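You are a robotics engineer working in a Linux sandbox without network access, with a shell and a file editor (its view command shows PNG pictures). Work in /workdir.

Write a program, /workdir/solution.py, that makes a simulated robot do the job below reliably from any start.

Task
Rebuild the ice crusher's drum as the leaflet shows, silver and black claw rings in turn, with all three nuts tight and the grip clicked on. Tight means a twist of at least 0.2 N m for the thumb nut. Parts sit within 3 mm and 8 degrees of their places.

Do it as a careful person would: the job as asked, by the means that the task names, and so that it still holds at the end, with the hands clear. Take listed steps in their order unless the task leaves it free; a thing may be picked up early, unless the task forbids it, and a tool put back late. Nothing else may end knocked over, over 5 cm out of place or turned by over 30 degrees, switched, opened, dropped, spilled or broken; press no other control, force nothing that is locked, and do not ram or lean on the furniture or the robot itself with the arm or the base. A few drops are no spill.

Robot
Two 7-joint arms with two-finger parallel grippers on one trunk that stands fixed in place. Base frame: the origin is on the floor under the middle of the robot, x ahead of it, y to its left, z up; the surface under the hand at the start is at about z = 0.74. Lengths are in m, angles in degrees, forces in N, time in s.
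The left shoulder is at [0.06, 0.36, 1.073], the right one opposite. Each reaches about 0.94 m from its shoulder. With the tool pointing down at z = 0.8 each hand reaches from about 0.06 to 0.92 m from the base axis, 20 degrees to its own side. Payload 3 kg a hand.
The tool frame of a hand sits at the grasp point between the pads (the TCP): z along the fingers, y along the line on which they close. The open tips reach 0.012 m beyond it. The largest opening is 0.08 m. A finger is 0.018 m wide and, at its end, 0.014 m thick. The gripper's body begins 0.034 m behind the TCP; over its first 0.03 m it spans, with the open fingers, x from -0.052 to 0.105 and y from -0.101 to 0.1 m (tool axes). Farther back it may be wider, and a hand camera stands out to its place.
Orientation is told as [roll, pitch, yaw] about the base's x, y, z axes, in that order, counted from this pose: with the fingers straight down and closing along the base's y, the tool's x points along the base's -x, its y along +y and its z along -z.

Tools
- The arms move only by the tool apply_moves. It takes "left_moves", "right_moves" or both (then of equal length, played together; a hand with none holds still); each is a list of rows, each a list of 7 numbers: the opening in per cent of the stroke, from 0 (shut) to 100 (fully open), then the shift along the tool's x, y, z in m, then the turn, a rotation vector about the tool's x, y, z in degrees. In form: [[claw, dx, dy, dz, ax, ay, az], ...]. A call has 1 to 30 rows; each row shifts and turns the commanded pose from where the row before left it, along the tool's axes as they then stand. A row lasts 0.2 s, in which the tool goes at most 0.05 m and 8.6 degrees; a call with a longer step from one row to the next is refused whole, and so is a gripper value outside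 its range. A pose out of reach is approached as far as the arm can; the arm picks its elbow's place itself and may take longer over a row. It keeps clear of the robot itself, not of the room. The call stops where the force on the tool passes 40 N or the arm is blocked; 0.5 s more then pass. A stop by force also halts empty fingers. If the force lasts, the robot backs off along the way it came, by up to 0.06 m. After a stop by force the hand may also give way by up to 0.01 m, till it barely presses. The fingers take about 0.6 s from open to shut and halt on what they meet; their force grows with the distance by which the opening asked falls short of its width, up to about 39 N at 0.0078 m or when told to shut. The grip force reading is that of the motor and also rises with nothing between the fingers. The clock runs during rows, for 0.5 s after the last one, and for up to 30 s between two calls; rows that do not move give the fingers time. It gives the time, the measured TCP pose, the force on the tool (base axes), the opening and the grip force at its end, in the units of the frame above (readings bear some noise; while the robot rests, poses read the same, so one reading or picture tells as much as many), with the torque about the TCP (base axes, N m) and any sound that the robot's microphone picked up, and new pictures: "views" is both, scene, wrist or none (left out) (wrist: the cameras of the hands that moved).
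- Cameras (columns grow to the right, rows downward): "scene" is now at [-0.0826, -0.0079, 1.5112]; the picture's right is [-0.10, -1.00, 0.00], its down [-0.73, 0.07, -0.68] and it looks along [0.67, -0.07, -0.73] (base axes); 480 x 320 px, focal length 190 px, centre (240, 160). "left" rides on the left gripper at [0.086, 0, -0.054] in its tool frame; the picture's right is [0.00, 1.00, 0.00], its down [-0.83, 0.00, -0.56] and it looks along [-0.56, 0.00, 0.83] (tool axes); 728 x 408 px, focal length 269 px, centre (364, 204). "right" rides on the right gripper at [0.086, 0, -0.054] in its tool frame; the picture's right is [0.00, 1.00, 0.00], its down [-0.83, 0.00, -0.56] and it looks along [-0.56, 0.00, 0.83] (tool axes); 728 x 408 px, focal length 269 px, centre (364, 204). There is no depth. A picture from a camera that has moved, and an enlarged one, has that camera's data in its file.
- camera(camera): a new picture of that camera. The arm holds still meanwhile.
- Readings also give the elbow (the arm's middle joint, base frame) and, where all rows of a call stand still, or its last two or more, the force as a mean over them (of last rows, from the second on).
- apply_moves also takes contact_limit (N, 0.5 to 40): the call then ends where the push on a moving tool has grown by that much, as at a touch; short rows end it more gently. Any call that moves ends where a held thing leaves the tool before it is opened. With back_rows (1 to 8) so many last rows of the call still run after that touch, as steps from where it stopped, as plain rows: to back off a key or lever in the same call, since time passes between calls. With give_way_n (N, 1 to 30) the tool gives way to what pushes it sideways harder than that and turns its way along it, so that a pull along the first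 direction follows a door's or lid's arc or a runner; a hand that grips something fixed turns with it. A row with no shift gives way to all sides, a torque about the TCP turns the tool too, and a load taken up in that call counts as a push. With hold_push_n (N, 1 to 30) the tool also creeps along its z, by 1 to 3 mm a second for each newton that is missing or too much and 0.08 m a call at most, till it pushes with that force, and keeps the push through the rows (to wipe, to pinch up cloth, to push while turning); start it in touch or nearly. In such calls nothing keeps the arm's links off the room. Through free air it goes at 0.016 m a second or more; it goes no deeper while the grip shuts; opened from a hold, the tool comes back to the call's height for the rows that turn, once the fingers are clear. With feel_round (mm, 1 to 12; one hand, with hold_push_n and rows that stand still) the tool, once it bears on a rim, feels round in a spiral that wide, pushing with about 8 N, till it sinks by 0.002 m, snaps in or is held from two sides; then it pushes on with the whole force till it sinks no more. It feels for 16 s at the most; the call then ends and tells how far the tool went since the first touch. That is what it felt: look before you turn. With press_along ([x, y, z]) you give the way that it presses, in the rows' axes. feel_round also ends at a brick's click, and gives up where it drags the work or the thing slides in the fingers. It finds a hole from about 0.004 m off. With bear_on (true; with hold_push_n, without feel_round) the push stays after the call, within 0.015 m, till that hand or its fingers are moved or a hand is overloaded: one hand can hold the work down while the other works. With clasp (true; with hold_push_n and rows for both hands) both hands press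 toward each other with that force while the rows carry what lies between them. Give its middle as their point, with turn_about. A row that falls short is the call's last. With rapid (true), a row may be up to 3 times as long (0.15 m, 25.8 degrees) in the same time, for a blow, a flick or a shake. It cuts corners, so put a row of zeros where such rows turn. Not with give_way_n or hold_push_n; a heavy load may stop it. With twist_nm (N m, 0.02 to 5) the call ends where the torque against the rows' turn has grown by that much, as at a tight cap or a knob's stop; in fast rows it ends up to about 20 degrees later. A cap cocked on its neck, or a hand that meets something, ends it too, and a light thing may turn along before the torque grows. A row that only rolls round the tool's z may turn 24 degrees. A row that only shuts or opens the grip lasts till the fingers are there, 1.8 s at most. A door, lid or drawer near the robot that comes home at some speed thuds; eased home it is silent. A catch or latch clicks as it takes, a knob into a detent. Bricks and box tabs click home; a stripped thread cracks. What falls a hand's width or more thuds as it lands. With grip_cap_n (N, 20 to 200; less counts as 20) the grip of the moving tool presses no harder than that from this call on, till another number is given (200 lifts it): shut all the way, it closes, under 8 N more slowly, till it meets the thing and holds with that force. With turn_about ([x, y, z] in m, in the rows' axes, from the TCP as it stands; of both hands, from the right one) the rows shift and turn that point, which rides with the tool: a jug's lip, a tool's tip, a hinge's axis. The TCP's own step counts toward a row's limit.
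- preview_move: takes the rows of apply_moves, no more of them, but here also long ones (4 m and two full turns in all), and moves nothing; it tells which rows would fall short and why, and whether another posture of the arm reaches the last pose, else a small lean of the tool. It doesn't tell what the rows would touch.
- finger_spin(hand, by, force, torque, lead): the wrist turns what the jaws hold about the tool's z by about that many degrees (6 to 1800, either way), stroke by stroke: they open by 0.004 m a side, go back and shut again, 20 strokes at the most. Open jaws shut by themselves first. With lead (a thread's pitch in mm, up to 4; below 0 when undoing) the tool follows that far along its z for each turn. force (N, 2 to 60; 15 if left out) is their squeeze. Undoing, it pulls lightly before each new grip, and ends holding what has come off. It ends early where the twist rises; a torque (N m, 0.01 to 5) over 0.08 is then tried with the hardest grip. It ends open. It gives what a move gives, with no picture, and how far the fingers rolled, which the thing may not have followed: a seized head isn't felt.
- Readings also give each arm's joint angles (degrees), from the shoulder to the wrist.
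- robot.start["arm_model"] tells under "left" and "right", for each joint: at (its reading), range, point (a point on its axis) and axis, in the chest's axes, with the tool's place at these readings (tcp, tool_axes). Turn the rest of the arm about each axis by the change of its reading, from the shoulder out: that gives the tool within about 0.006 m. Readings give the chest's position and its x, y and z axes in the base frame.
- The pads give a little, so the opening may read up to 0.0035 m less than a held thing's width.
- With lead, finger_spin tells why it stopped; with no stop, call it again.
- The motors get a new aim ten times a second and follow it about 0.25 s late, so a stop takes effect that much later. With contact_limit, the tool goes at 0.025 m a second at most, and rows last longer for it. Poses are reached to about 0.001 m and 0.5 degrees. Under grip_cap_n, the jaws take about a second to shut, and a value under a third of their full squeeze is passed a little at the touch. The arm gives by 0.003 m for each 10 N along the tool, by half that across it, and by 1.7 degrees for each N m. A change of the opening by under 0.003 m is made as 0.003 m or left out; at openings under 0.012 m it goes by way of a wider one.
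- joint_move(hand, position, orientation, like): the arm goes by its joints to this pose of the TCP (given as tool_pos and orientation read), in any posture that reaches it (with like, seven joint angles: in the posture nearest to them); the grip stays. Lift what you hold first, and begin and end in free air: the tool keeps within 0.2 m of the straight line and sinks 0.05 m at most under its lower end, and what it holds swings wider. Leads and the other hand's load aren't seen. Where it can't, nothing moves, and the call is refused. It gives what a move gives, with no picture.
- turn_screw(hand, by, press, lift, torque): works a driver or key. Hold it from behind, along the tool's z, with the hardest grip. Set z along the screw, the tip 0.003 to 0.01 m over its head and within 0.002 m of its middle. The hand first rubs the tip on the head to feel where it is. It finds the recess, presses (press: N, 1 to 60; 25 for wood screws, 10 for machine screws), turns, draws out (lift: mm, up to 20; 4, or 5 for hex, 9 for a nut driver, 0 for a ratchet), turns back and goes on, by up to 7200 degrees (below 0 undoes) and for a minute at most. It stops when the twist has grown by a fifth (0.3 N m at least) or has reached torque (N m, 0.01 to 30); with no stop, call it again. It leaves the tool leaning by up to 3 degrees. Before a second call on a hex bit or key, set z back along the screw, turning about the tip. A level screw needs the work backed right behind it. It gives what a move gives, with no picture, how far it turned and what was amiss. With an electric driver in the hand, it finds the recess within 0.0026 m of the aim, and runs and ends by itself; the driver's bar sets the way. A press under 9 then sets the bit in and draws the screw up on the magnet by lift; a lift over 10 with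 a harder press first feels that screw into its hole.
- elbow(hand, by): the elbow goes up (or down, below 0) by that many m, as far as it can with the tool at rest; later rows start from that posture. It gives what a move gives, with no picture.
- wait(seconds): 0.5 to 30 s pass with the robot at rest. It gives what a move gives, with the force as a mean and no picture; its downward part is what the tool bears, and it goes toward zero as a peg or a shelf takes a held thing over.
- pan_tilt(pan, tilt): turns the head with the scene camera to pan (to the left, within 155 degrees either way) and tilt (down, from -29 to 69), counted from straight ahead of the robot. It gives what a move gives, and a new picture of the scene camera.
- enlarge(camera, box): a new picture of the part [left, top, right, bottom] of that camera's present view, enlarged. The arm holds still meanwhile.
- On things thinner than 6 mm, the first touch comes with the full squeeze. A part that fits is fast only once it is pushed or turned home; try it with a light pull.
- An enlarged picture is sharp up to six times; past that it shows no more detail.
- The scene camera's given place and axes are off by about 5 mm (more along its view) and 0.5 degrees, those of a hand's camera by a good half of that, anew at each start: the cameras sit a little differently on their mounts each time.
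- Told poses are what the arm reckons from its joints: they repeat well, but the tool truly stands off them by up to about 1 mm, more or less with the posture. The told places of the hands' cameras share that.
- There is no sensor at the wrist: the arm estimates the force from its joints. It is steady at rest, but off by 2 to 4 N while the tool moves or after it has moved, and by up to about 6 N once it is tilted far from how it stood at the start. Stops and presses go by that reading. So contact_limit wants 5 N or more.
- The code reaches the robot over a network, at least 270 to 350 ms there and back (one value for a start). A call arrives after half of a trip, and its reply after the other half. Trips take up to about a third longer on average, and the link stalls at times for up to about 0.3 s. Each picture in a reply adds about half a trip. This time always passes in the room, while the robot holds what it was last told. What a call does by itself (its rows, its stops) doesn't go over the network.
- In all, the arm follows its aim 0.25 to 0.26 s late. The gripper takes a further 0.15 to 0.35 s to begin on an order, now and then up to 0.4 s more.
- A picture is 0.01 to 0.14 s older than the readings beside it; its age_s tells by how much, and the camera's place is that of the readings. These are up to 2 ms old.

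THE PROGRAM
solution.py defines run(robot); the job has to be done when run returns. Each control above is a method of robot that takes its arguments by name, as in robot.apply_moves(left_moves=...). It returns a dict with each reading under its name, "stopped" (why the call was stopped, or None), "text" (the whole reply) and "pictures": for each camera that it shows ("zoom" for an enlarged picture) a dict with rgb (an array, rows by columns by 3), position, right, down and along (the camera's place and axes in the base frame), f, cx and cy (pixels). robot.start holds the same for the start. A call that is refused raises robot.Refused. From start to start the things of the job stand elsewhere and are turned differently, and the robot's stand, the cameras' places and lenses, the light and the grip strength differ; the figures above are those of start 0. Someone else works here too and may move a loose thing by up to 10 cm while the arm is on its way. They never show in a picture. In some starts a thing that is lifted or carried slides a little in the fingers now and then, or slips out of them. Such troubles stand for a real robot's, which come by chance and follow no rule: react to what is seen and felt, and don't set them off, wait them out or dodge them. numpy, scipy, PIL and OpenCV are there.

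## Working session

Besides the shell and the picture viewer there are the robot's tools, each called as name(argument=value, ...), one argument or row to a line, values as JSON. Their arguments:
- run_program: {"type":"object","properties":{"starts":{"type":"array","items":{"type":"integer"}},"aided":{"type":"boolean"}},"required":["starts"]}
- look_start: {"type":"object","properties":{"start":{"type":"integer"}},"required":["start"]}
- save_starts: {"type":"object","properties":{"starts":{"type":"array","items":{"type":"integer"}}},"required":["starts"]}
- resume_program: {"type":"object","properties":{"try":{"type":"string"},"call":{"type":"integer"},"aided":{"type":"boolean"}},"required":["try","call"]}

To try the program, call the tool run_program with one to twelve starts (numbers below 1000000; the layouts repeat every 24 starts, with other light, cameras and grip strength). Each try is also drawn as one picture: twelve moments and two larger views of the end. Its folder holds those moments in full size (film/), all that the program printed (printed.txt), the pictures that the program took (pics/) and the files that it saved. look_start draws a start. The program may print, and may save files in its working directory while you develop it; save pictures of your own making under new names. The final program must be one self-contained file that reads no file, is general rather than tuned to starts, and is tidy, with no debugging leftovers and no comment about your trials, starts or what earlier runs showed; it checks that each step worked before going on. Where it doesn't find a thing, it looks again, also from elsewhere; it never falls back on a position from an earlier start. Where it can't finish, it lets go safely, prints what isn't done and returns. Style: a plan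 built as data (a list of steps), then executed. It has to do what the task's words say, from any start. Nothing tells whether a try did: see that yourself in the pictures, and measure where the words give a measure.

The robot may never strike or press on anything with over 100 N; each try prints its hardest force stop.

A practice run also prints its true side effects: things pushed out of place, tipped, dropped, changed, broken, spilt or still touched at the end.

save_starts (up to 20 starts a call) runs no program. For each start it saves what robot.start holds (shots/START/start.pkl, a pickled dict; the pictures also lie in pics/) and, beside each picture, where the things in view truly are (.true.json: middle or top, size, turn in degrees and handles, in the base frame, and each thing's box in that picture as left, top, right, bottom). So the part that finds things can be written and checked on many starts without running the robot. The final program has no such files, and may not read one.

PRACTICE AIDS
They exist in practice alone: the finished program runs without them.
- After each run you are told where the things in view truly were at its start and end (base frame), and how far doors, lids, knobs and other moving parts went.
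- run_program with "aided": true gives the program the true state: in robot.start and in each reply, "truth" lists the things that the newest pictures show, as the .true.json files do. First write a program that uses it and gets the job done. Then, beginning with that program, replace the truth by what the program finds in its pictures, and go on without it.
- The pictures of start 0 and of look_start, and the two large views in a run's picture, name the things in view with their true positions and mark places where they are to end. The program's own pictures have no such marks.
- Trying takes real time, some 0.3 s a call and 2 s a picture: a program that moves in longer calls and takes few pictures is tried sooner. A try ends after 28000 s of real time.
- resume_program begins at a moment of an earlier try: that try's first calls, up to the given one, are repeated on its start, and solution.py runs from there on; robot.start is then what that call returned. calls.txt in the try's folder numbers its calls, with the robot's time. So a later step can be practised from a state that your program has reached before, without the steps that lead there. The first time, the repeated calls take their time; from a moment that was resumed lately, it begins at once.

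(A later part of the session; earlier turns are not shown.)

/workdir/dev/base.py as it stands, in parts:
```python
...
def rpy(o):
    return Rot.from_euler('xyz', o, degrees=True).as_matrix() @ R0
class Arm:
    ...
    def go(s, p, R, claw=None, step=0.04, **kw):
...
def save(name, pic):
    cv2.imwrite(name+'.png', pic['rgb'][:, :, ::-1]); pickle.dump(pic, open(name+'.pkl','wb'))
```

View /workdir/dev/m1.png

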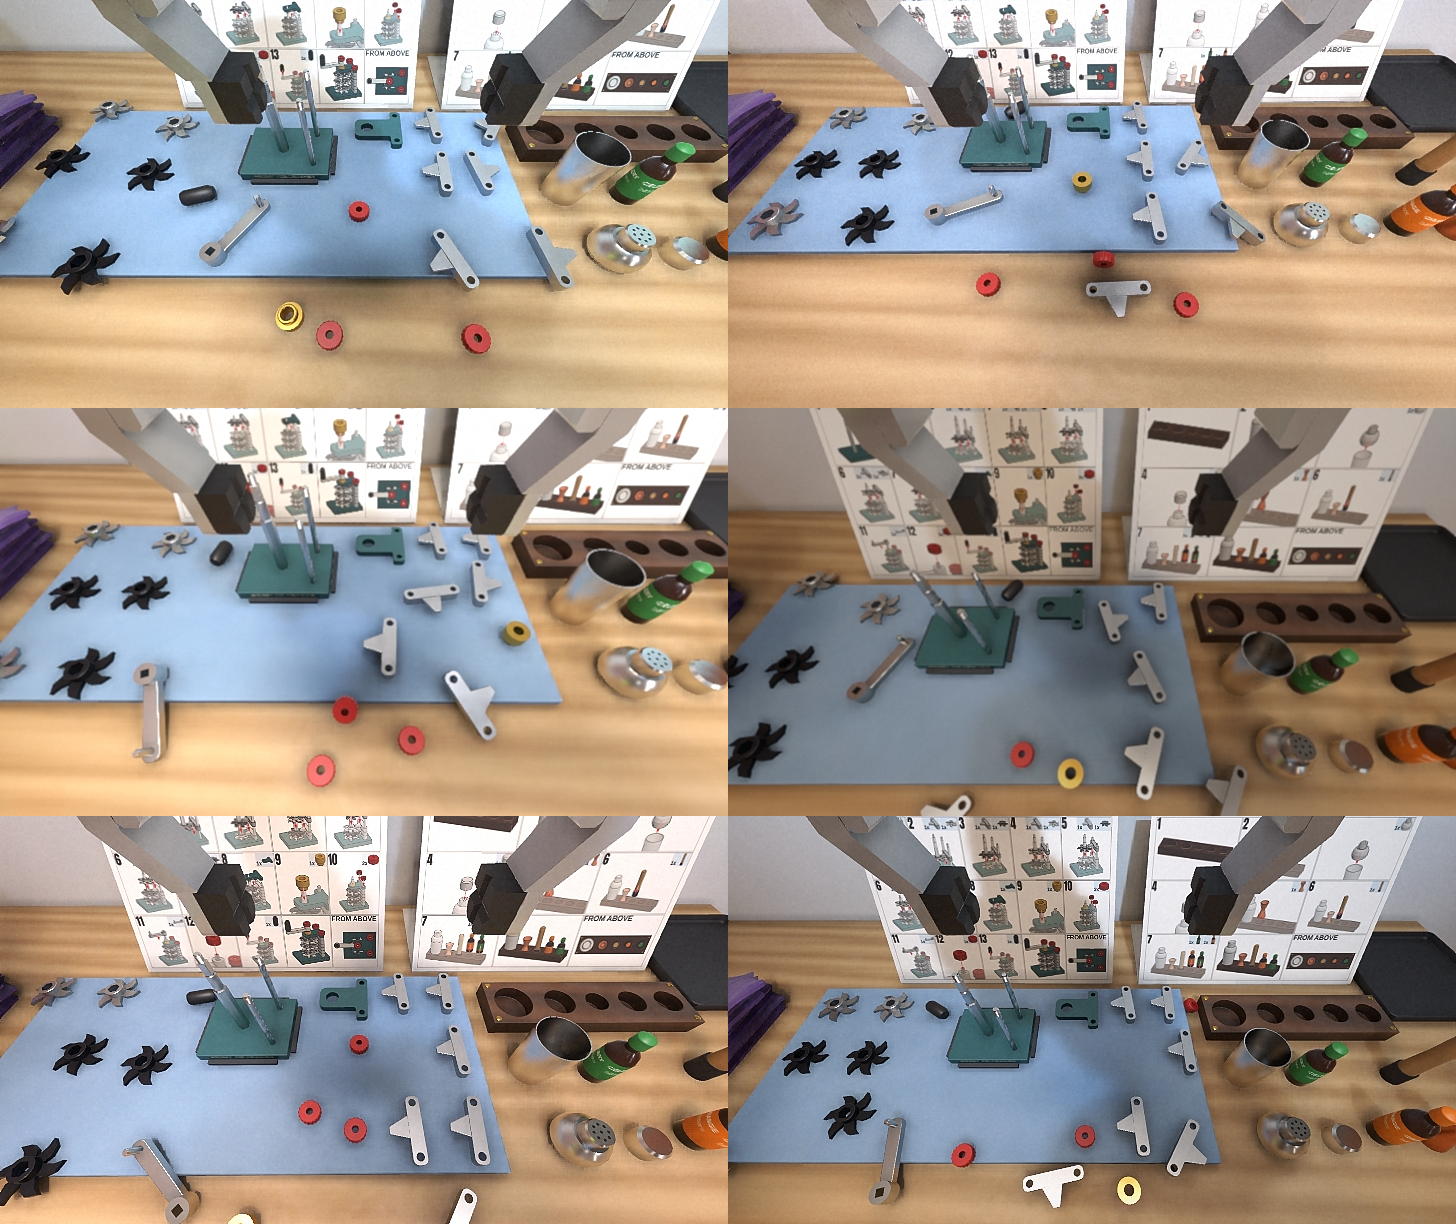

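View /workdir/dev/m2.png

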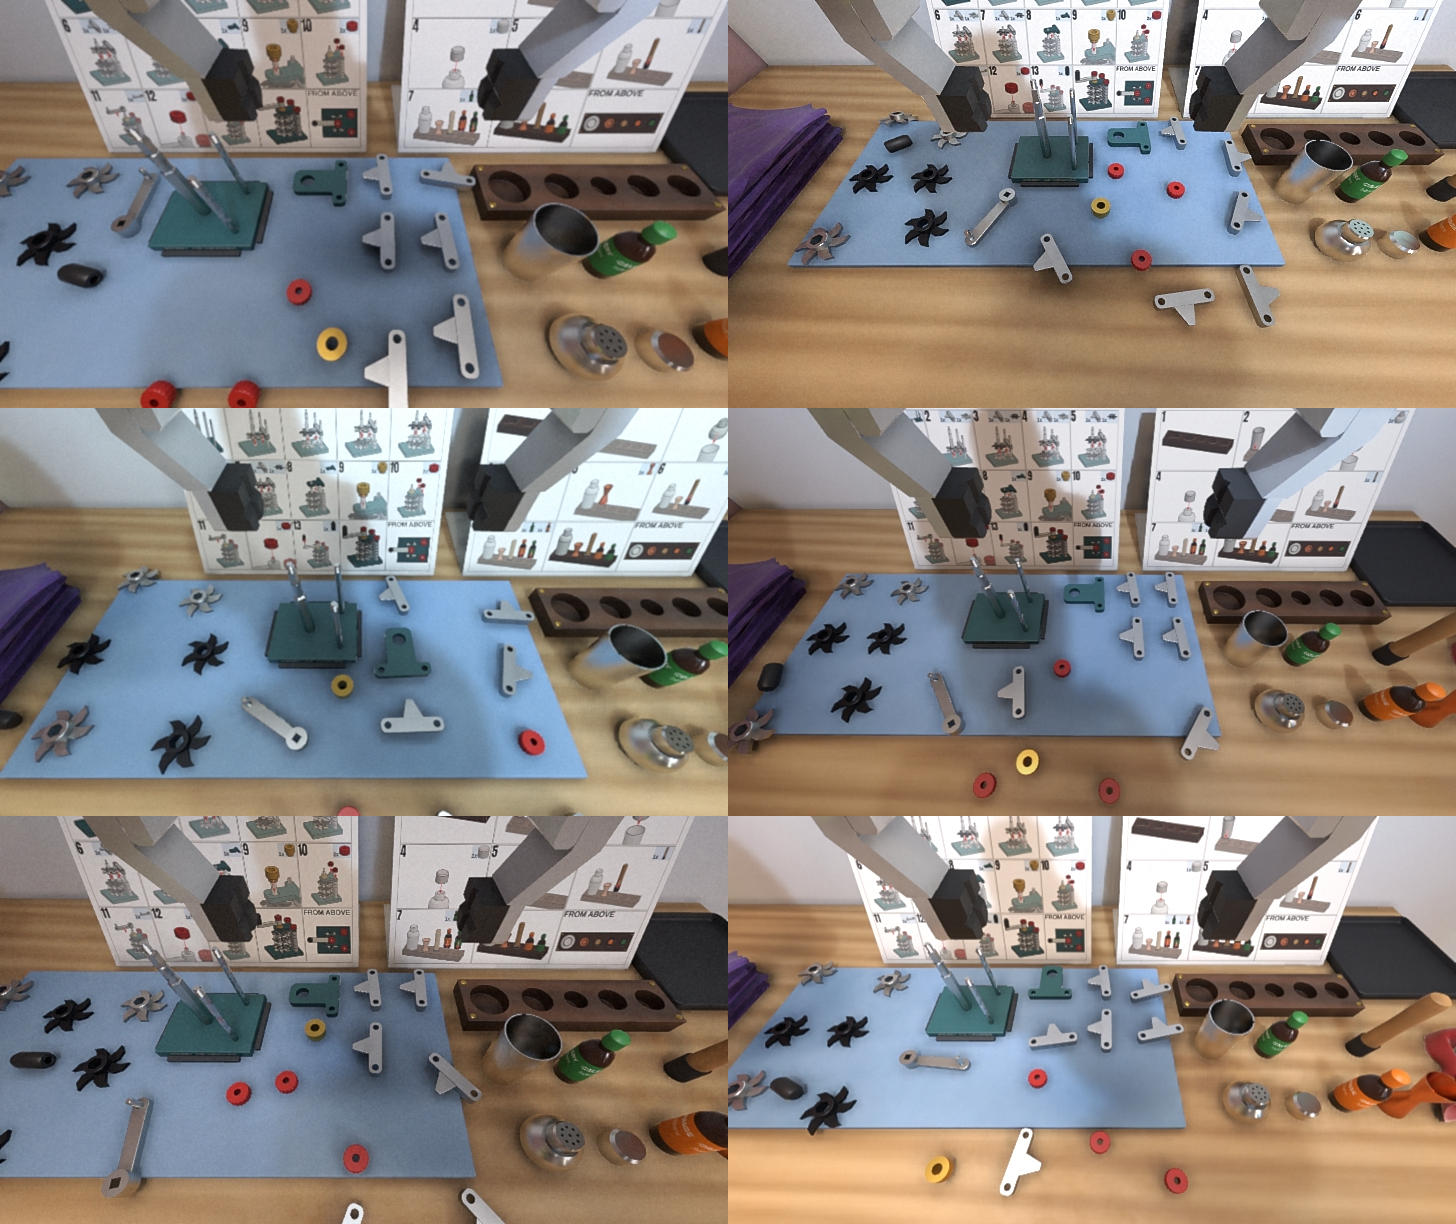

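```bash
cd /workdir; cat >> dev/base.py <<'EOF'
CAMP = np.array([0.086,0,-0.054])
def proj(pic, P):
    d = np.asarray(P) - pic['position']
    z = d @ pic['along']
    return np.stack([pic['cx']+pic['f']*(d@pic['right'])/z, pic['cy']+pic['f']*(d@pic['down'])/z], -1)
def look(A, P, dist, pitch=34, yaw=0, name=None, zoom=4, roll=0):
    R = rpy([roll,pitch,yaw]); al = R @ np.array([-0.5625,0,0.8268])
    A.go(np.array(P) - al*dist - R@CAMP, R)
    w,h = 364/zoom, 204/zoom
    r = A.robot.enlarge(camera=A.side, box=[364-w,204-h,364+w,204+h])
    if name: save(name, r['pictures']['zoom'])
    return r
EOF
cat dev/base.py > solution.py; cat >> solution.py <<'EOF'
def run(robot):
    A = Arm(robot, 'right'); B = Arm(robot, 'left')
    A.go([0.6,-0.1,1.08], rpy([0,0,0]))
    B.go([0.5,0.35,1.1], rpy([0,0,0]))
    look(A,[0.72,-0.02,0.77],0.33,name='base_top',zoom=3)
    look(A,[0.72,-0.02,0.90],0.2,name='base_top2',zoom=4)
    look(A,[0.72,-0.02,0.84],0.3,pitch=-20,name='base_obl',zoom=2.3)
    look(A,[0.72,-0.02,0.90],0.22,pitch=-25,name='base_obl2',zoom=4)
    A.go([0.6,-0.2,1.05], rpy([0,0,0]))
    for n,P in dict(comb=[0.531,-0.25,0.76],tn=[0.602,-0.149,0.76],plate=[0.763,-0.179,0.76],nut=[0.453,-0.105,0.75],bush=[0.474,-0.076,0.755],crank=[0.574,0,0.76]).items():
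        z = dict(comb=3.6,tn=6,plate=3.3,nut=6,bush=6,crank=2.6)[n]
        look(A,P,0.2,name=n+'_top',zoom=z)
        look(A,P,0.2,pitch=-15,name=n+'_obl',zoom=z)
    A.go([0.5,-0.3,1.05], rpy([0,0,0]))
    for n,P in dict(black=[0.529,0.167,0.76],silver=[0.77,0.155,0.76],grip=[0.635,0.085,0.76]).items():
        look(B,P,0.2,name=n+'_top',zoom=4)
        look(B,P,0.2,pitch=-15,name=n+'_obl',zoom=4)
EOF
```

```text
(no output)
```

run_program(
  starts=[0],
)

```text
start 0: the program ran to its end; ended at 69 s after 48 calls; force stops 0; side effects: none; picture: runs/004_start0/film.png
truly, at the start (base frame, m): silver claw ring middle [0.562, 0.31, 0.757], turned 13.0 degrees; comb piece middle [0.531, -0.25, 0.759], turned -66.0 degrees; black claw ring middle [0.668, 0.155, 0.759], turned -73.0 degrees; comb piece middle [0.54, -0.383, 0.759], turned 97.0 degrees; silver claw ring middle [0.815, 0.288, 0.759], turned -88.0 degrees; comb piece middle [0.668, -0.259, 0.759], turned -92.0 degrees; black claw ring middle [0.529, 0.167, 0.759], turned 13.0 degrees; comb piece middle [0.672, -0.332, 0.759], turned 99.0 degrees; silver claw ring middle [0.77, 0.155, 0.759], turned -22.0 degrees; comb piece middle [0.772, -0.259, 0.759], turned -86.0 degrees; black claw ring middle [0.693, 0.297, 0.759], turned 17.0 degrees; comb piece middle [0.77, -0.358, 0.759], turned -120.0 degrees; top plate middle [0.763, -0.179, 0.757], turned -90.0 degrees; brass bush middle [0.474, -0.076, 0.751], turned -75.0 degrees; crank arm middle [0.574, 0.0, 0.767], turned 149.0 degrees; thumb nut middle [0.602, -0.149, 0.758], turned 123.0 degrees
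truly, at the end (base frame, m): silver claw ring middle [0.562, 0.31, 0.757], turned 13.0 degrees; comb piece middle [0.531, -0.25, 0.759], turned -66.0 degrees; black claw ring middle [0.668, 0.155, 0.759], turned -73.0 degrees; comb piece middle [0.54, -0.383, 0.759], turned 97.0 degrees; silver claw ring middle [0.815, 0.288, 0.759], turned -88.0 degrees; comb piece middle [0.668, -0.259, 0.759], turned -92.0 degrees; black claw ring middle [0.529, 0.167, 0.759], turned 13.0 degrees; comb piece middle [0.672, -0.332, 0.759], turned 99.0 degrees; silver claw ring middle [0.77, 0.155, 0.759], turned -22.0 degrees; comb piece middle [0.772, -0.259, 0.759], turned -86.0 degrees; black claw ring middle [0.693, 0.297, 0.759], turned 17.0 degrees; comb piece middle [0.77, -0.358, 0.759], turned -120.0 degrees; top plate middle [0.763, -0.179, 0.757], turned -90.0 degrees; brass bush middle [0.474, -0.076, 0.751], turned -75.0 degrees; crank arm middle [0.574, 0.0, 0.767], turned 149.0 degrees; thumb nut middle [0.602, -0.149, 0.758], turned 123.0 degrees
right [ 0.5996 -0.0995  1.0806] [0.0, 0.1, 0.0] None
left [0.4998 0.3506 1.1004] [-0.2, 0.0, -0.1] None
right [ 0.6995 -0.0506  1.0342] [-0.2, 21.1, -0.2] None
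right [ 0.6996 -0.0505  1.0343] [-0.1, 21.1, -0.2] None
right [ 0.576  -0.0203  0.9943] [0.1, -20.3, 0.3] None
right [ 0.6319 -0.0209  0.9991] [-0.2, -24.6, -0.1] None
right [ 0.6002 -0.1991  1.0498] [0.2, -0.2, 0.2] None
right [ 0.5707 -0.2502  0.8677] [0.2, 34.1, 0.0] None
right [ 0.476  -0.2501  0.8611] [-0.6, -15.1, -0.1] None
right [ 0.6418 -0.1488  0.8663] [0.5, 34.1, 0.5] None
right [ 0.5476 -0.149   0.8615] [0.0, -15.3, -0.3] None
right [ 0.7498 -0.1716  0.8637] [-0.3, 24.0, 0.3] None
right [ 0.7089 -0.1801  0.8613] [0.5, -15.0, -0.5] None
right [ 0.4935 -0.1042  0.8571] [-0.2, 33.9, 0.0] None
right [ 0.3975 -0.1056  0.8513] [-0.1, -15.2, -0.1] None
right [ 0.5148 -0.075   0.8606] [0.1, 34.5, 0.2] None
right [ 0.4198 -0.0764  0.8557] [-0.1, -15.2, 0.1] None
right [6.136e-01 1.000e-04 8.674e-01] [0.1, 34.3, 0.0] None
right [ 5.205e-01 -3.000e-04  8.598e-01] [0.1, -15.5, 0.0] None
right [ 0.5002 -0.2991  1.0509] [0.1, 0.2, 0.1] None
left [0.5698 0.1688 0.8674] [0.1, 33.9, 0.2] None
left [0.4745 0.1656 0.8598] [0.0, -15.1, 0.2] None
left [0.7452 0.1564 0.8642] [0.0, 24.7, -0.2] None
left [0.7153 0.1548 0.8613] [0.0, -15.2, 0.1] None
left [0.6751 0.0839 0.866 ] [-0.2, 34.3, -0.3] None
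left [0.5812 0.0853 0.8613] [0.3, -15.1, -0.1] None
```

```bash
cd /workdir; cat > dev/mont.py <<'EOF'
import cv2,numpy as np,sys
def mont(files,out,cols=2,flip=False,scale=1):
    ims=[cv2.imread(f) if isinstance(f,str) else f for f in files]
    H=max(i.shape[0] for i in ims); W=max(i.shape[1] for i in ims)
    o=[]
    for i in ims:
        if flip: i=i[::-1,::-1]
        c=np.zeros((H,W,3),np.uint8); c[:i.shape[0],:i.shape[1]]=i; o.append(c)
    while len(o)%cols: o.append(np.zeros((H,W,3),np.uint8))
    m=np.vstack([np.hstack(o[i:i+cols]) for i in range(0,len(o),cols)])
    if scale!=1: m=cv2.resize(m,None,fx=scale,fy=scale,interpolation=cv2.INTER_AREA if scale<1 else cv2.INTER_CUBIC)
    cv2.imwrite(out,m)
if __name__=='__main__':
    a=sys.argv[1:]; flip='-f' in a; a=[x for x in a if x!='-f']
    cols=2; scale=1
    for x in list(a):
        if x.startswith('-c'): cols=int(x[2:]); a.remove(x)
        if x.startswith('-s'): scale=float(x[2:]); a.remove(x)
    mont(a,'/workdir/dev/m.png',cols,flip,scale)
EOF
cd runs/004_start0; python3 ../../dev/mont.py -f base_top.png base_top2.png base_obl.png base_obl2.png comb_top.png comb_obl.png; cp ../../dev/m.png ../../dev/m1.png;  python3 ../../dev/mont.py -f tn_top.png tn_obl.png nut_top.png nut_obl.png bush_top.png bush_obl.png plate_top.png plate_obl.png;  cp ../../dev/m.png ../../dev/m2.png; python3 ../../dev/mont.py -f crank_*.png black_*.png silver_*.png grip_*.png
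```

```text
(no output)
```

View /workdir/dev/m1.png

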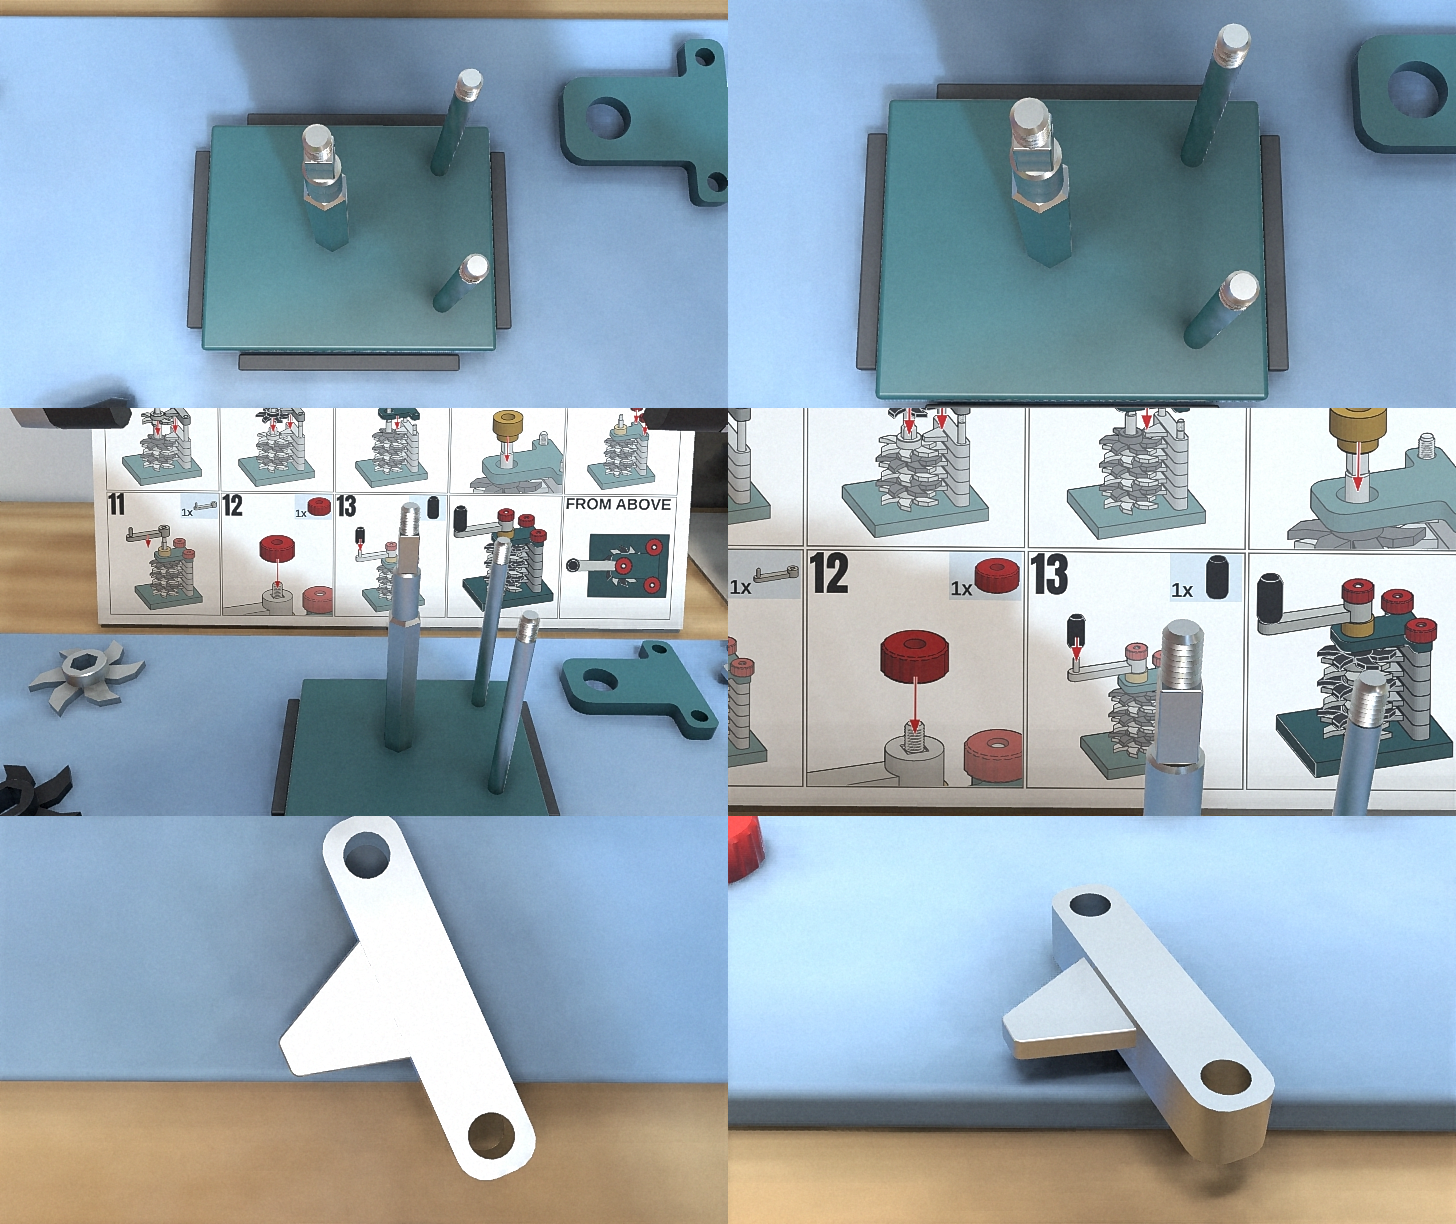

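View /workdir/dev/m2.png

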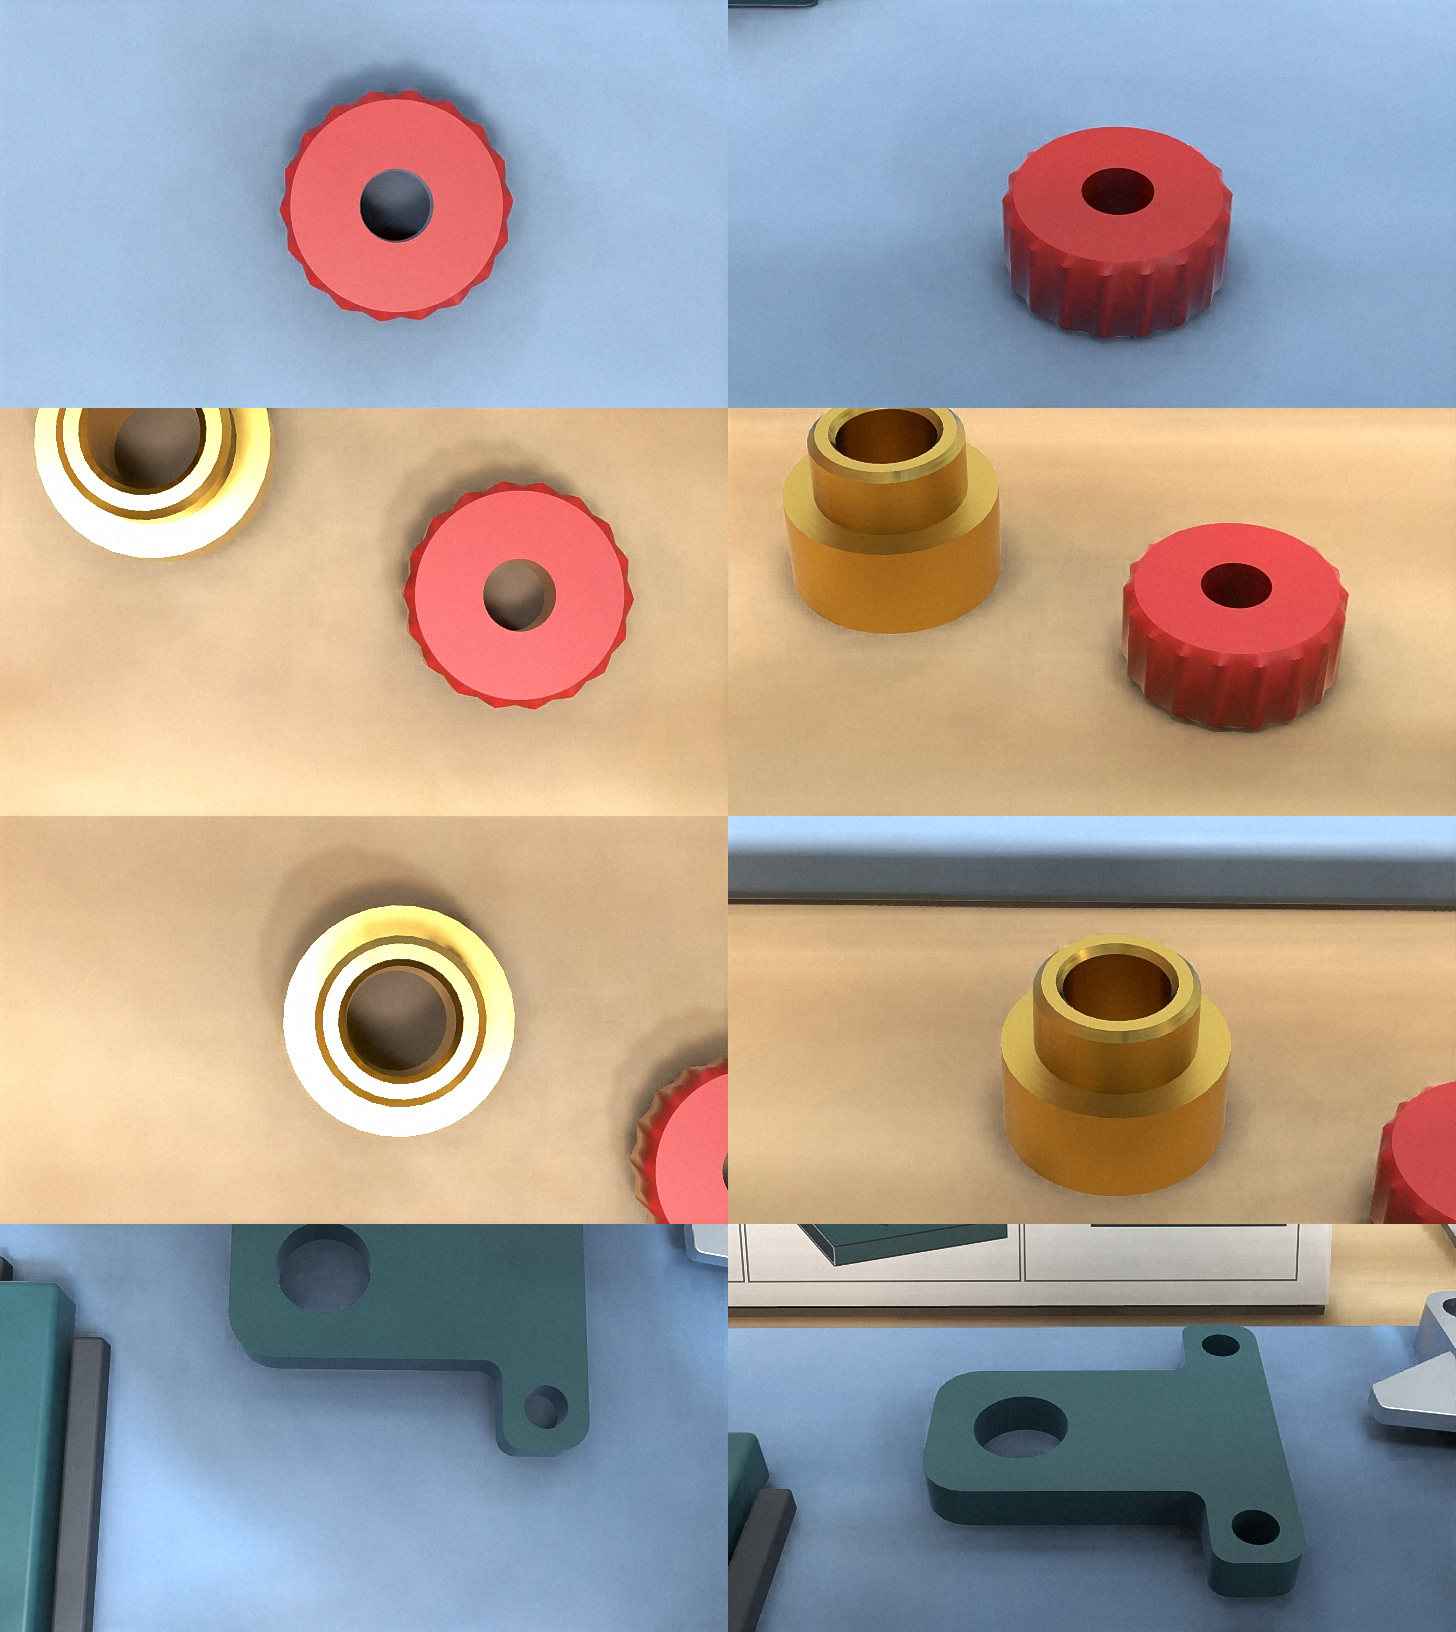

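View /workdir/dev/m.png

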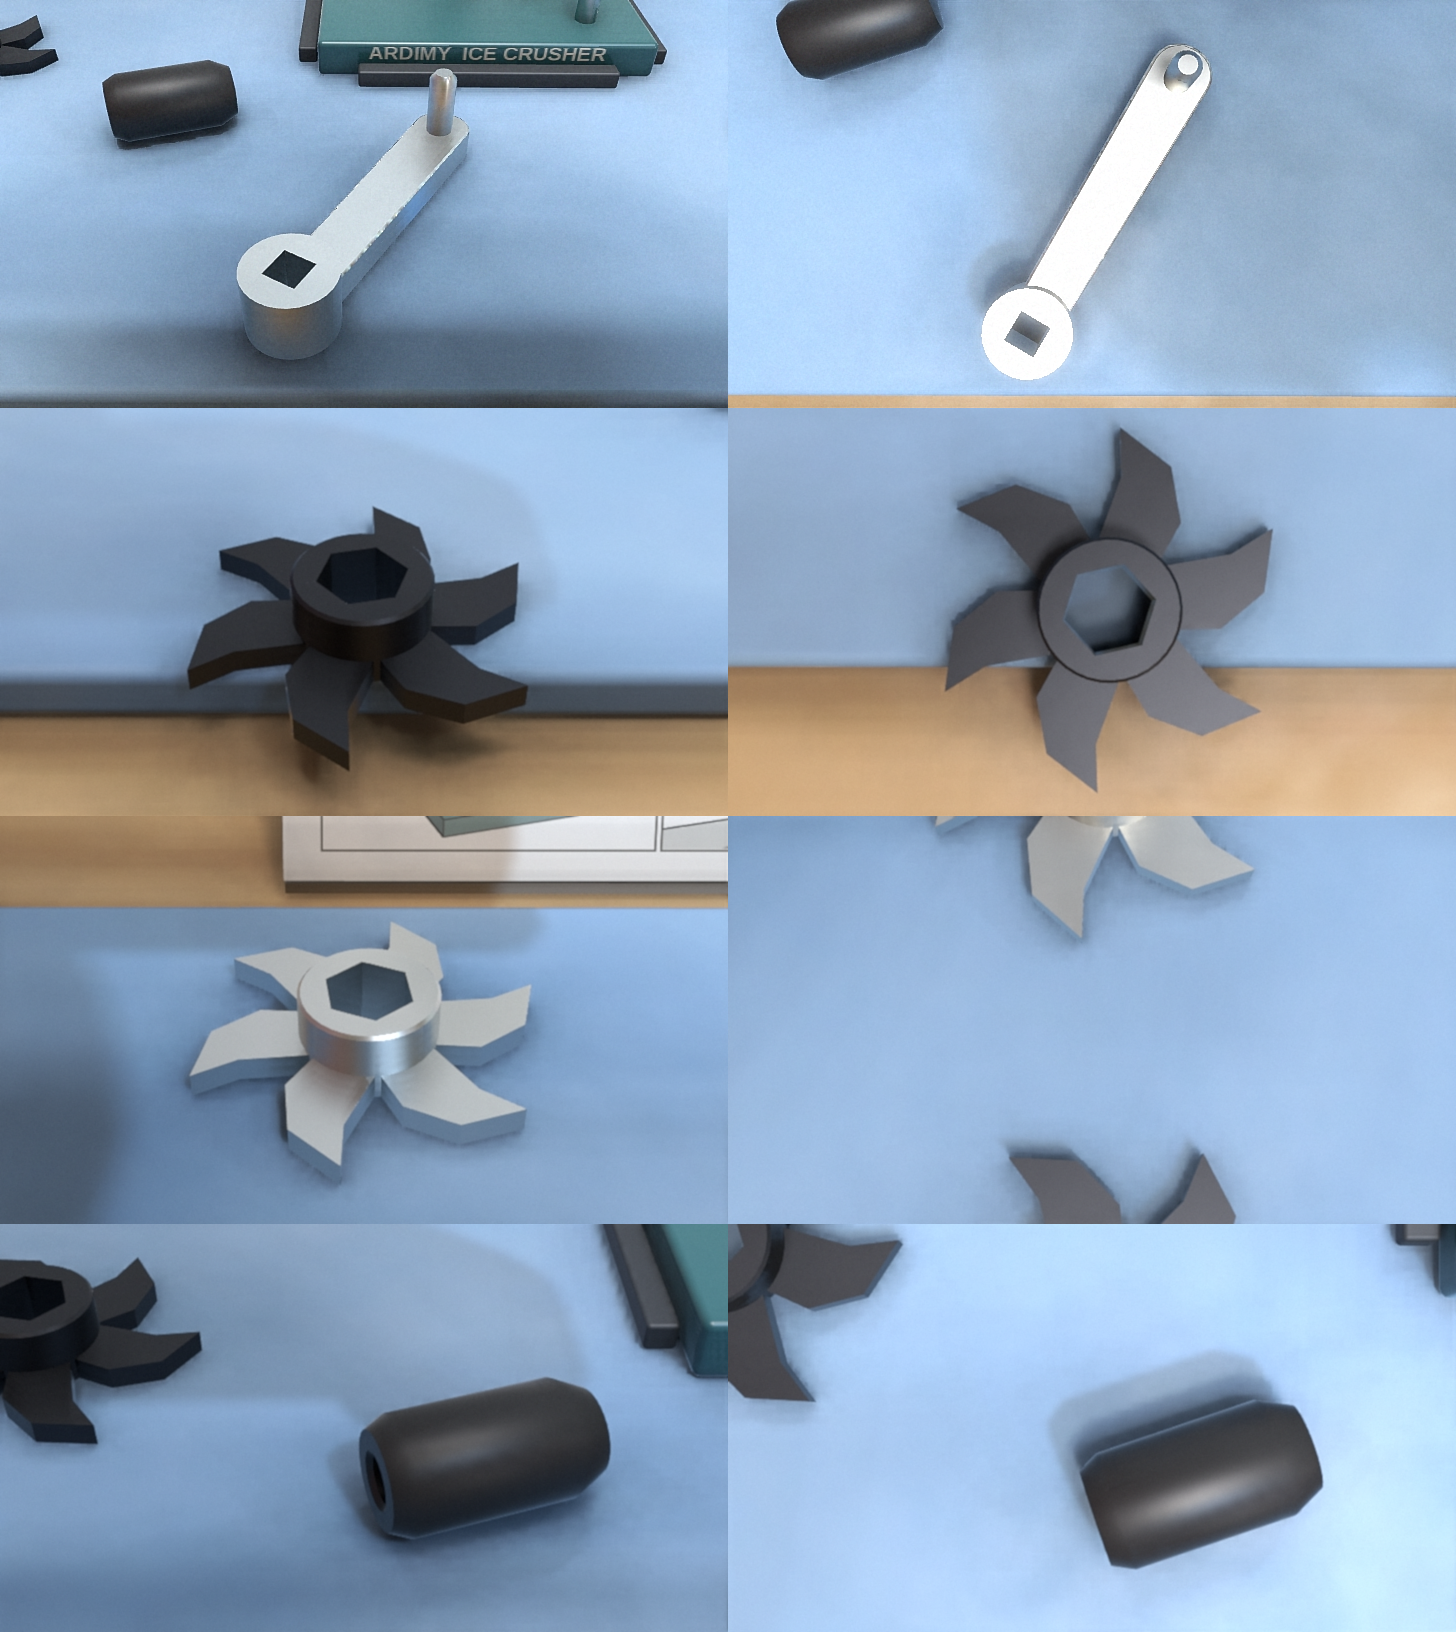

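```bash
cd /workdir; cat dev/base.py > solution.py; cat >> solution.py <<'EOF'
def aim(A, C, P, up=(0,0,1)):
    al = np.array(P,float)-C; al/=np.linalg.norm(al)
    dn = np.array(up,float); dn = dn-al*(dn@al); dn/=np.linalg.norm(dn)
    rt = np.cross(dn, al)
    Rc = np.stack([rt,dn,al],1); Tc = np.array([[0,-0.8268,-0.5625],[1,0,0],[0,-0.5625,0.8268]])
    R = Rc@Tc.T
    return np.array(C)-R@CAMP, R
def run(robot):
    A = Arm(robot, 'right'); B = Arm(robot, 'left')
    A.go([0.5,-0.12,1.1], rpy([0,0,90]))
    p,R = aim(B, np.array([0.5,0.28,1.13]), [0.5,-0.12,1.13])
    B.go(p,R)
    def shot(n,z=2.2):
        w,h = 364/z, 204/z
        r = robot.enlarge(camera='left', box=[364-w,204-h,364+w,204+h]); save(n, r['pictures']['zoom']); print(n, A.r['right_tool_pos'], A.r['right_orientation'], A.r['right_grip_width'])
    shot('a'); shot('a2',6)
    A.go([0.5,-0.12,1.1], rpy([0,0,90]), claw=30); robot.wait(seconds=1)
    shot('b'); shot('b2',6)
    A.go([0.5,-0.12,1.1], rpy([0,0,0]), claw=30)
    shot('c'); shot('c2',6)
    A.go([0.5,-0.12,1.1], rpy([0,0,-90]), claw=30)
    shot('d'); 
    A.go([0.5,-0.08,1.13], rpy([80,0,0]), claw=100)
    shot('e'); shot('e2',5)
    r = robot.enlarge(camera='right', box=[182,204,546,408]); save('f', r['pictures']['zoom'])
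    print(robot.start['arm_model'])
EOF
python3 -c "
import pickle
for s in range(12):
    d=pickle.load(open(f'shots/{s}/start.pkl','rb'))
    print(s,[ (c,p['f'],p['cx'],p['cy']) for c,p in d['pictures'].items()], d['left_tool_pos'], d['right_tool_pos'], d['chest position'])
"
```

```text
0 [('scene', 190.3, 240.0, 160.0), ('right', 268.9, 364.0, 204.0), ('left', 268.9, 364.0, 204.0)] [0.4992, 0.2327, 1.0867] [0.4944, -0.1579, 1.0045] [0.0, -0.0, 1.073]
1 [('scene', 247.5, 240.0, 160.0), ('right', 268.9, 364.0, 204.0), ('left', 268.9, 364.0, 204.0)] [0.5361, 0.3082, 1.0887] [0.5065, -0.1348, 1.0195] [-0.0001, 0.0001, 1.073]
2 [('scene', 244.5, 240.0, 160.0), ('right', 268.9, 364.0, 204.0), ('left', 268.9, 364.0, 204.0)] [0.5331, 0.3984, 1.0939] [0.5156, -0.053, 1.0018] [-0.0001, 0.0002, 1.0727]
3 [('scene', 190.7, 240.0, 160.0), ('right', 268.9, 364.0, 204.0), ('left', 268.9, 364.0, 204.0)] [0.5541, 0.2685, 1.093] [0.5985, -0.18, 1.0606] [0.0001, 0.0001, 1.0731]
4 [('scene', 225.9, 240.0, 160.0), ('right', 268.9, 364.0, 204.0), ('left', 268.9, 364.0, 204.0)] [0.6178, 0.3066, 1.0725] [0.5765, -0.2083, 1.0464] [0.0, -0.0001, 1.0731]
5 [('scene', 183.1, 240.0, 160.0), ('right', 268.9, 364.0, 204.0), ('left', 268.9, 364.0, 204.0)] [0.4661, 0.3607, 1.0335] [0.5617, -0.1012, 1.0933] [0.0, 0.0001, 1.073]
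6 [('scene', 216.6, 240.0, 160.0), ('right', 268.9, 364.0, 204.0), ('left', 268.9, 364.0, 204.0)] [0.4438, 0.2799, 1.0171] [0.602, -0.2423, 1.0119] [0.0001, 0.0, 1.0731]
7 [('scene', 179.8, 240.0, 160.0), ('right', 268.9, 364.0, 204.0), ('left', 268.9, 364.0, 204.0)] [0.5004, 0.2042, 1.0412] [0.5171, -0.1608, 1.0409] [0.0, 0.0001, 1.0731]
8 [('scene', 234.3, 240.0, 160.0), ('right', 268.9, 364.0, 204.0), ('left', 268.9, 364.0, 204.0)] [0.6049, 0.2173, 1.0156] [0.5871, -0.1659, 1.0602] [-0.0, 0.0001, 1.073]
9 [('scene', 208.5, 240.0, 160.0), ('right', 268.9, 364.0, 204.0), ('left', 268.9, 364.0, 204.0)] [0.5135, 0.1836, 1.0232] [0.5316, -0.246, 1.105] [0.0001, -0.0, 1.0728]
10 [('scene', 229.6, 240.0, 160.0), ('right', 268.9, 364.0, 204.0), ('left', 268.9, 364.0, 204.0)] [0.579, 0.3617, 1.1069] [0.5832, -0.1503, 1.0262] [-0.0, -0.0001, 1.073]
11 [('scene', 199.5, 240.0, 160.0), ('right', 268.9, 364.0, 204.0), ('left', 268.9, 364.0, 204.0)] [0.6019, 0.3226, 1.0245] [0.5183, -0.1456, 1.0815] [0.0001, 0.0001, 1.0728]
```

run_program(
  starts=[0],
  aided=true,
)

```text
start 0: the program ran to its end; ended at 26 s after 17 calls; force stops 0; side effects: none; picture: runs/005_start0/film.png
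truly, at the start (base frame, m): silver claw ring middle [0.562, 0.31, 0.757], turned 13.0 degrees; comb piece middle [0.531, -0.25, 0.759], turned -66.0 degrees; black claw ring middle [0.668, 0.155, 0.759], turned -73.0 degrees; comb piece middle [0.54, -0.383, 0.759], turned 97.0 degrees; silver claw ring middle [0.815, 0.288, 0.759], turned -88.0 degrees; comb piece middle [0.668, -0.259, 0.759], turned -92.0 degrees; black claw ring middle [0.529, 0.167, 0.759], turned 13.0 degrees; comb piece middle [0.672, -0.332, 0.759], turned 99.0 degrees; silver claw ring middle [0.77, 0.155, 0.759], turned -22.0 degrees; comb piece middle [0.772, -0.259, 0.759], turned -86.0 degrees; black claw ring middle [0.693, 0.297, 0.759], turned 17.0 degrees; comb piece middle [0.77, -0.358, 0.759], turned -120.0 degrees; top plate middle [0.763, -0.179, 0.757], turned -90.0 degrees; brass bush middle [0.474, -0.076, 0.751], turned -75.0 degrees; crank arm middle [0.574, 0.0, 0.767], turned 149.0 degrees; thumb nut middle [0.602, -0.149, 0.758], turned 123.0 degrees
truly, at the end (base frame, m): silver claw ring middle [0.562, 0.31, 0.757], turned 13.0 degrees; comb piece middle [0.531, -0.25, 0.759], turned -66.0 degrees; black claw ring middle [0.668, 0.155, 0.759], turned -73.0 degrees; comb piece middle [0.54, -0.383, 0.759], turned 97.0 degrees; silver claw ring middle [0.815, 0.288, 0.759], turned -88.0 degrees; comb piece middle [0.668, -0.259, 0.759], turned -92.0 degrees; black claw ring middle [0.529, 0.167, 0.759], turned 13.0 degrees; comb piece middle [0.672, -0.332, 0.759], turned 99.0 degrees; silver claw ring middle [0.77, 0.155, 0.759], turned -22.0 degrees; comb piece middle [0.772, -0.259, 0.759], turned -86.0 degrees; black claw ring middle [0.693, 0.297, 0.759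], turned 17.0 degrees; comb piece middle [0.77, -0.358, 0.759], turned -120.0 degrees; top plate middle [0.763, -0.179, 0.757], turned -90.0 degrees; brass bush middle [0.474, -0.076, 0.751], turned -75.0 degrees; crank arm middle [0.574, 0.0, 0.767], turned 149.0 degrees; thumb nut middle [0.602, -0.149, 0.758], turned 123.0 degrees
right [ 0.5002 -0.1194  1.1009] [-0.1, 0.0, 90.0] None
left [0.4996 0.1867 1.1717] [0.7, -55.7, -90.8] None
a [0.5002, -0.1194, 1.1009] [-0.1, 0.0, 90.0] 0.08
a2 [0.5002, -0.1194, 1.1009] [-0.1, 0.0, 90.0] 0.08
right [ 0.5001 -0.1207  1.0999] [-0.1, 0.0, 90.0] None
b [0.5001, -0.1207, 1.0999] [-0.1, 0.0, 90.0] 0.0239
b2 [0.5001, -0.1207, 1.0999] [-0.1, 0.0, 90.0] 0.0239
right [ 0.4993 -0.1202  1.0994] [0.0, 0.3, -0.2] None
c [0.4993, -0.1202, 1.0994] [0.0, 0.3, -0.2] 0.0239
c2 [0.4993, -0.1202, 1.0994] [0.0, 0.3, -0.2] 0.0239
right [ 0.5004 -0.1189  1.1009] [0.0, -0.3, -89.7] None
d [0.5004, -0.1189, 1.1009] [0.0, -0.3, -89.7] 0.0239
right [ 0.5006 -0.0813  1.1295] [80.5, -0.3, 0.0] None
e [0.5006, -0.0813, 1.1295] [80.5, -0.3, 0.0] 0.08
e2 [0.5006, -0.0813, 1.1295] [80.5, -0.3, 0.0] 0.08
{'left': {'at': [6.63, -16.45, 8.89, 133.96, 2.88, 62.33, 13.8], 'range': [[-164.0, 164.0], [-99.0, 99.0], [-164.0, 164.0], [6.0, 174.0], [-164.0, 164.0], [-33.0, 179.0], [-209.0, 119.0]], 'point': [[0.06, 0.36, 0.0], [0.06, 0.36, 0.0], [-0.0289, 0.3703, 0.3031], [0.0473, 0.3486, 0.3261], [0.4137, 0.2541, 0.2208], [0.4137, 0.2541, 0.2208], [0.4991, 0.233, 0.1138]], 'axis': [[0.0, 0.0, -1.0], [0.1155, 0.9933, 0.0], [0.2813, -0.0327, -0.9591], [0.2614, 0.9643, 0.0438], [-0.8599, 0.212, 0.4643], [0.239, 0.971, -0.0008], [0.0001, 0.0008, 1.0]], 'slides': [False, False, False, False, False, False, False], 'tcp': [0.4991, 0.2329, 0.0138], 'tool_axes': [[-1.0, 0.0004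, 0.0001], [0.0004, 1.0, -0.0008], [-0.0001, -0.0008, -1.0]]}, 'right': {'at': [19.33, -6.82, 5.54, 137.06, 0.92, 49.68, 24.35], 'range': [[-164.0, 164.0], [-99.0, 99.0], [-164.0, 164.0], [6.0, 174.0], [-164.0, 164.0], [-33.0, 179.0], [-209.0, 119.0]], 'point': [[0.06, -0.36, 0.0], [0.06, -0.36, 0.0], [0.0246, -0.3724, 0.3138], [0.0989, -0.3379, 0.3235], [0.4141, -0.1944, 0.1383], [0.4141, -0.1944, 0.1383], [0.4944, -0.1581, 0.0314]], 'axis': [[0.0, 0.0, 1.0], [-0.331, 0.9436, 0.0], [-0.1121, -0.0393, 0.9929], [-0.42, 0.9075, -0.0115], [0.6956, 0.3138, -0.6463], [-0.4106, 0.9118, 0.0008], [0.0007, 0.0011, -1.0]], 'slides': [False, False, False, False, False, False, False], 'tcp': [0.4944, -0.158, -0.0686], 'tool_axes': [[-1.0, 0.002, -0.0007], [0.002, 1.0, 0.0011], [0.0007, 0.0011, -1.0]]}}
```

```bash
cd /workdir/runs/005_start0; python3 ../../dev/mont.py -f a.png a2.png b.png b2.png c.png c2.png e.png f.png
```

```text
(no output)
```

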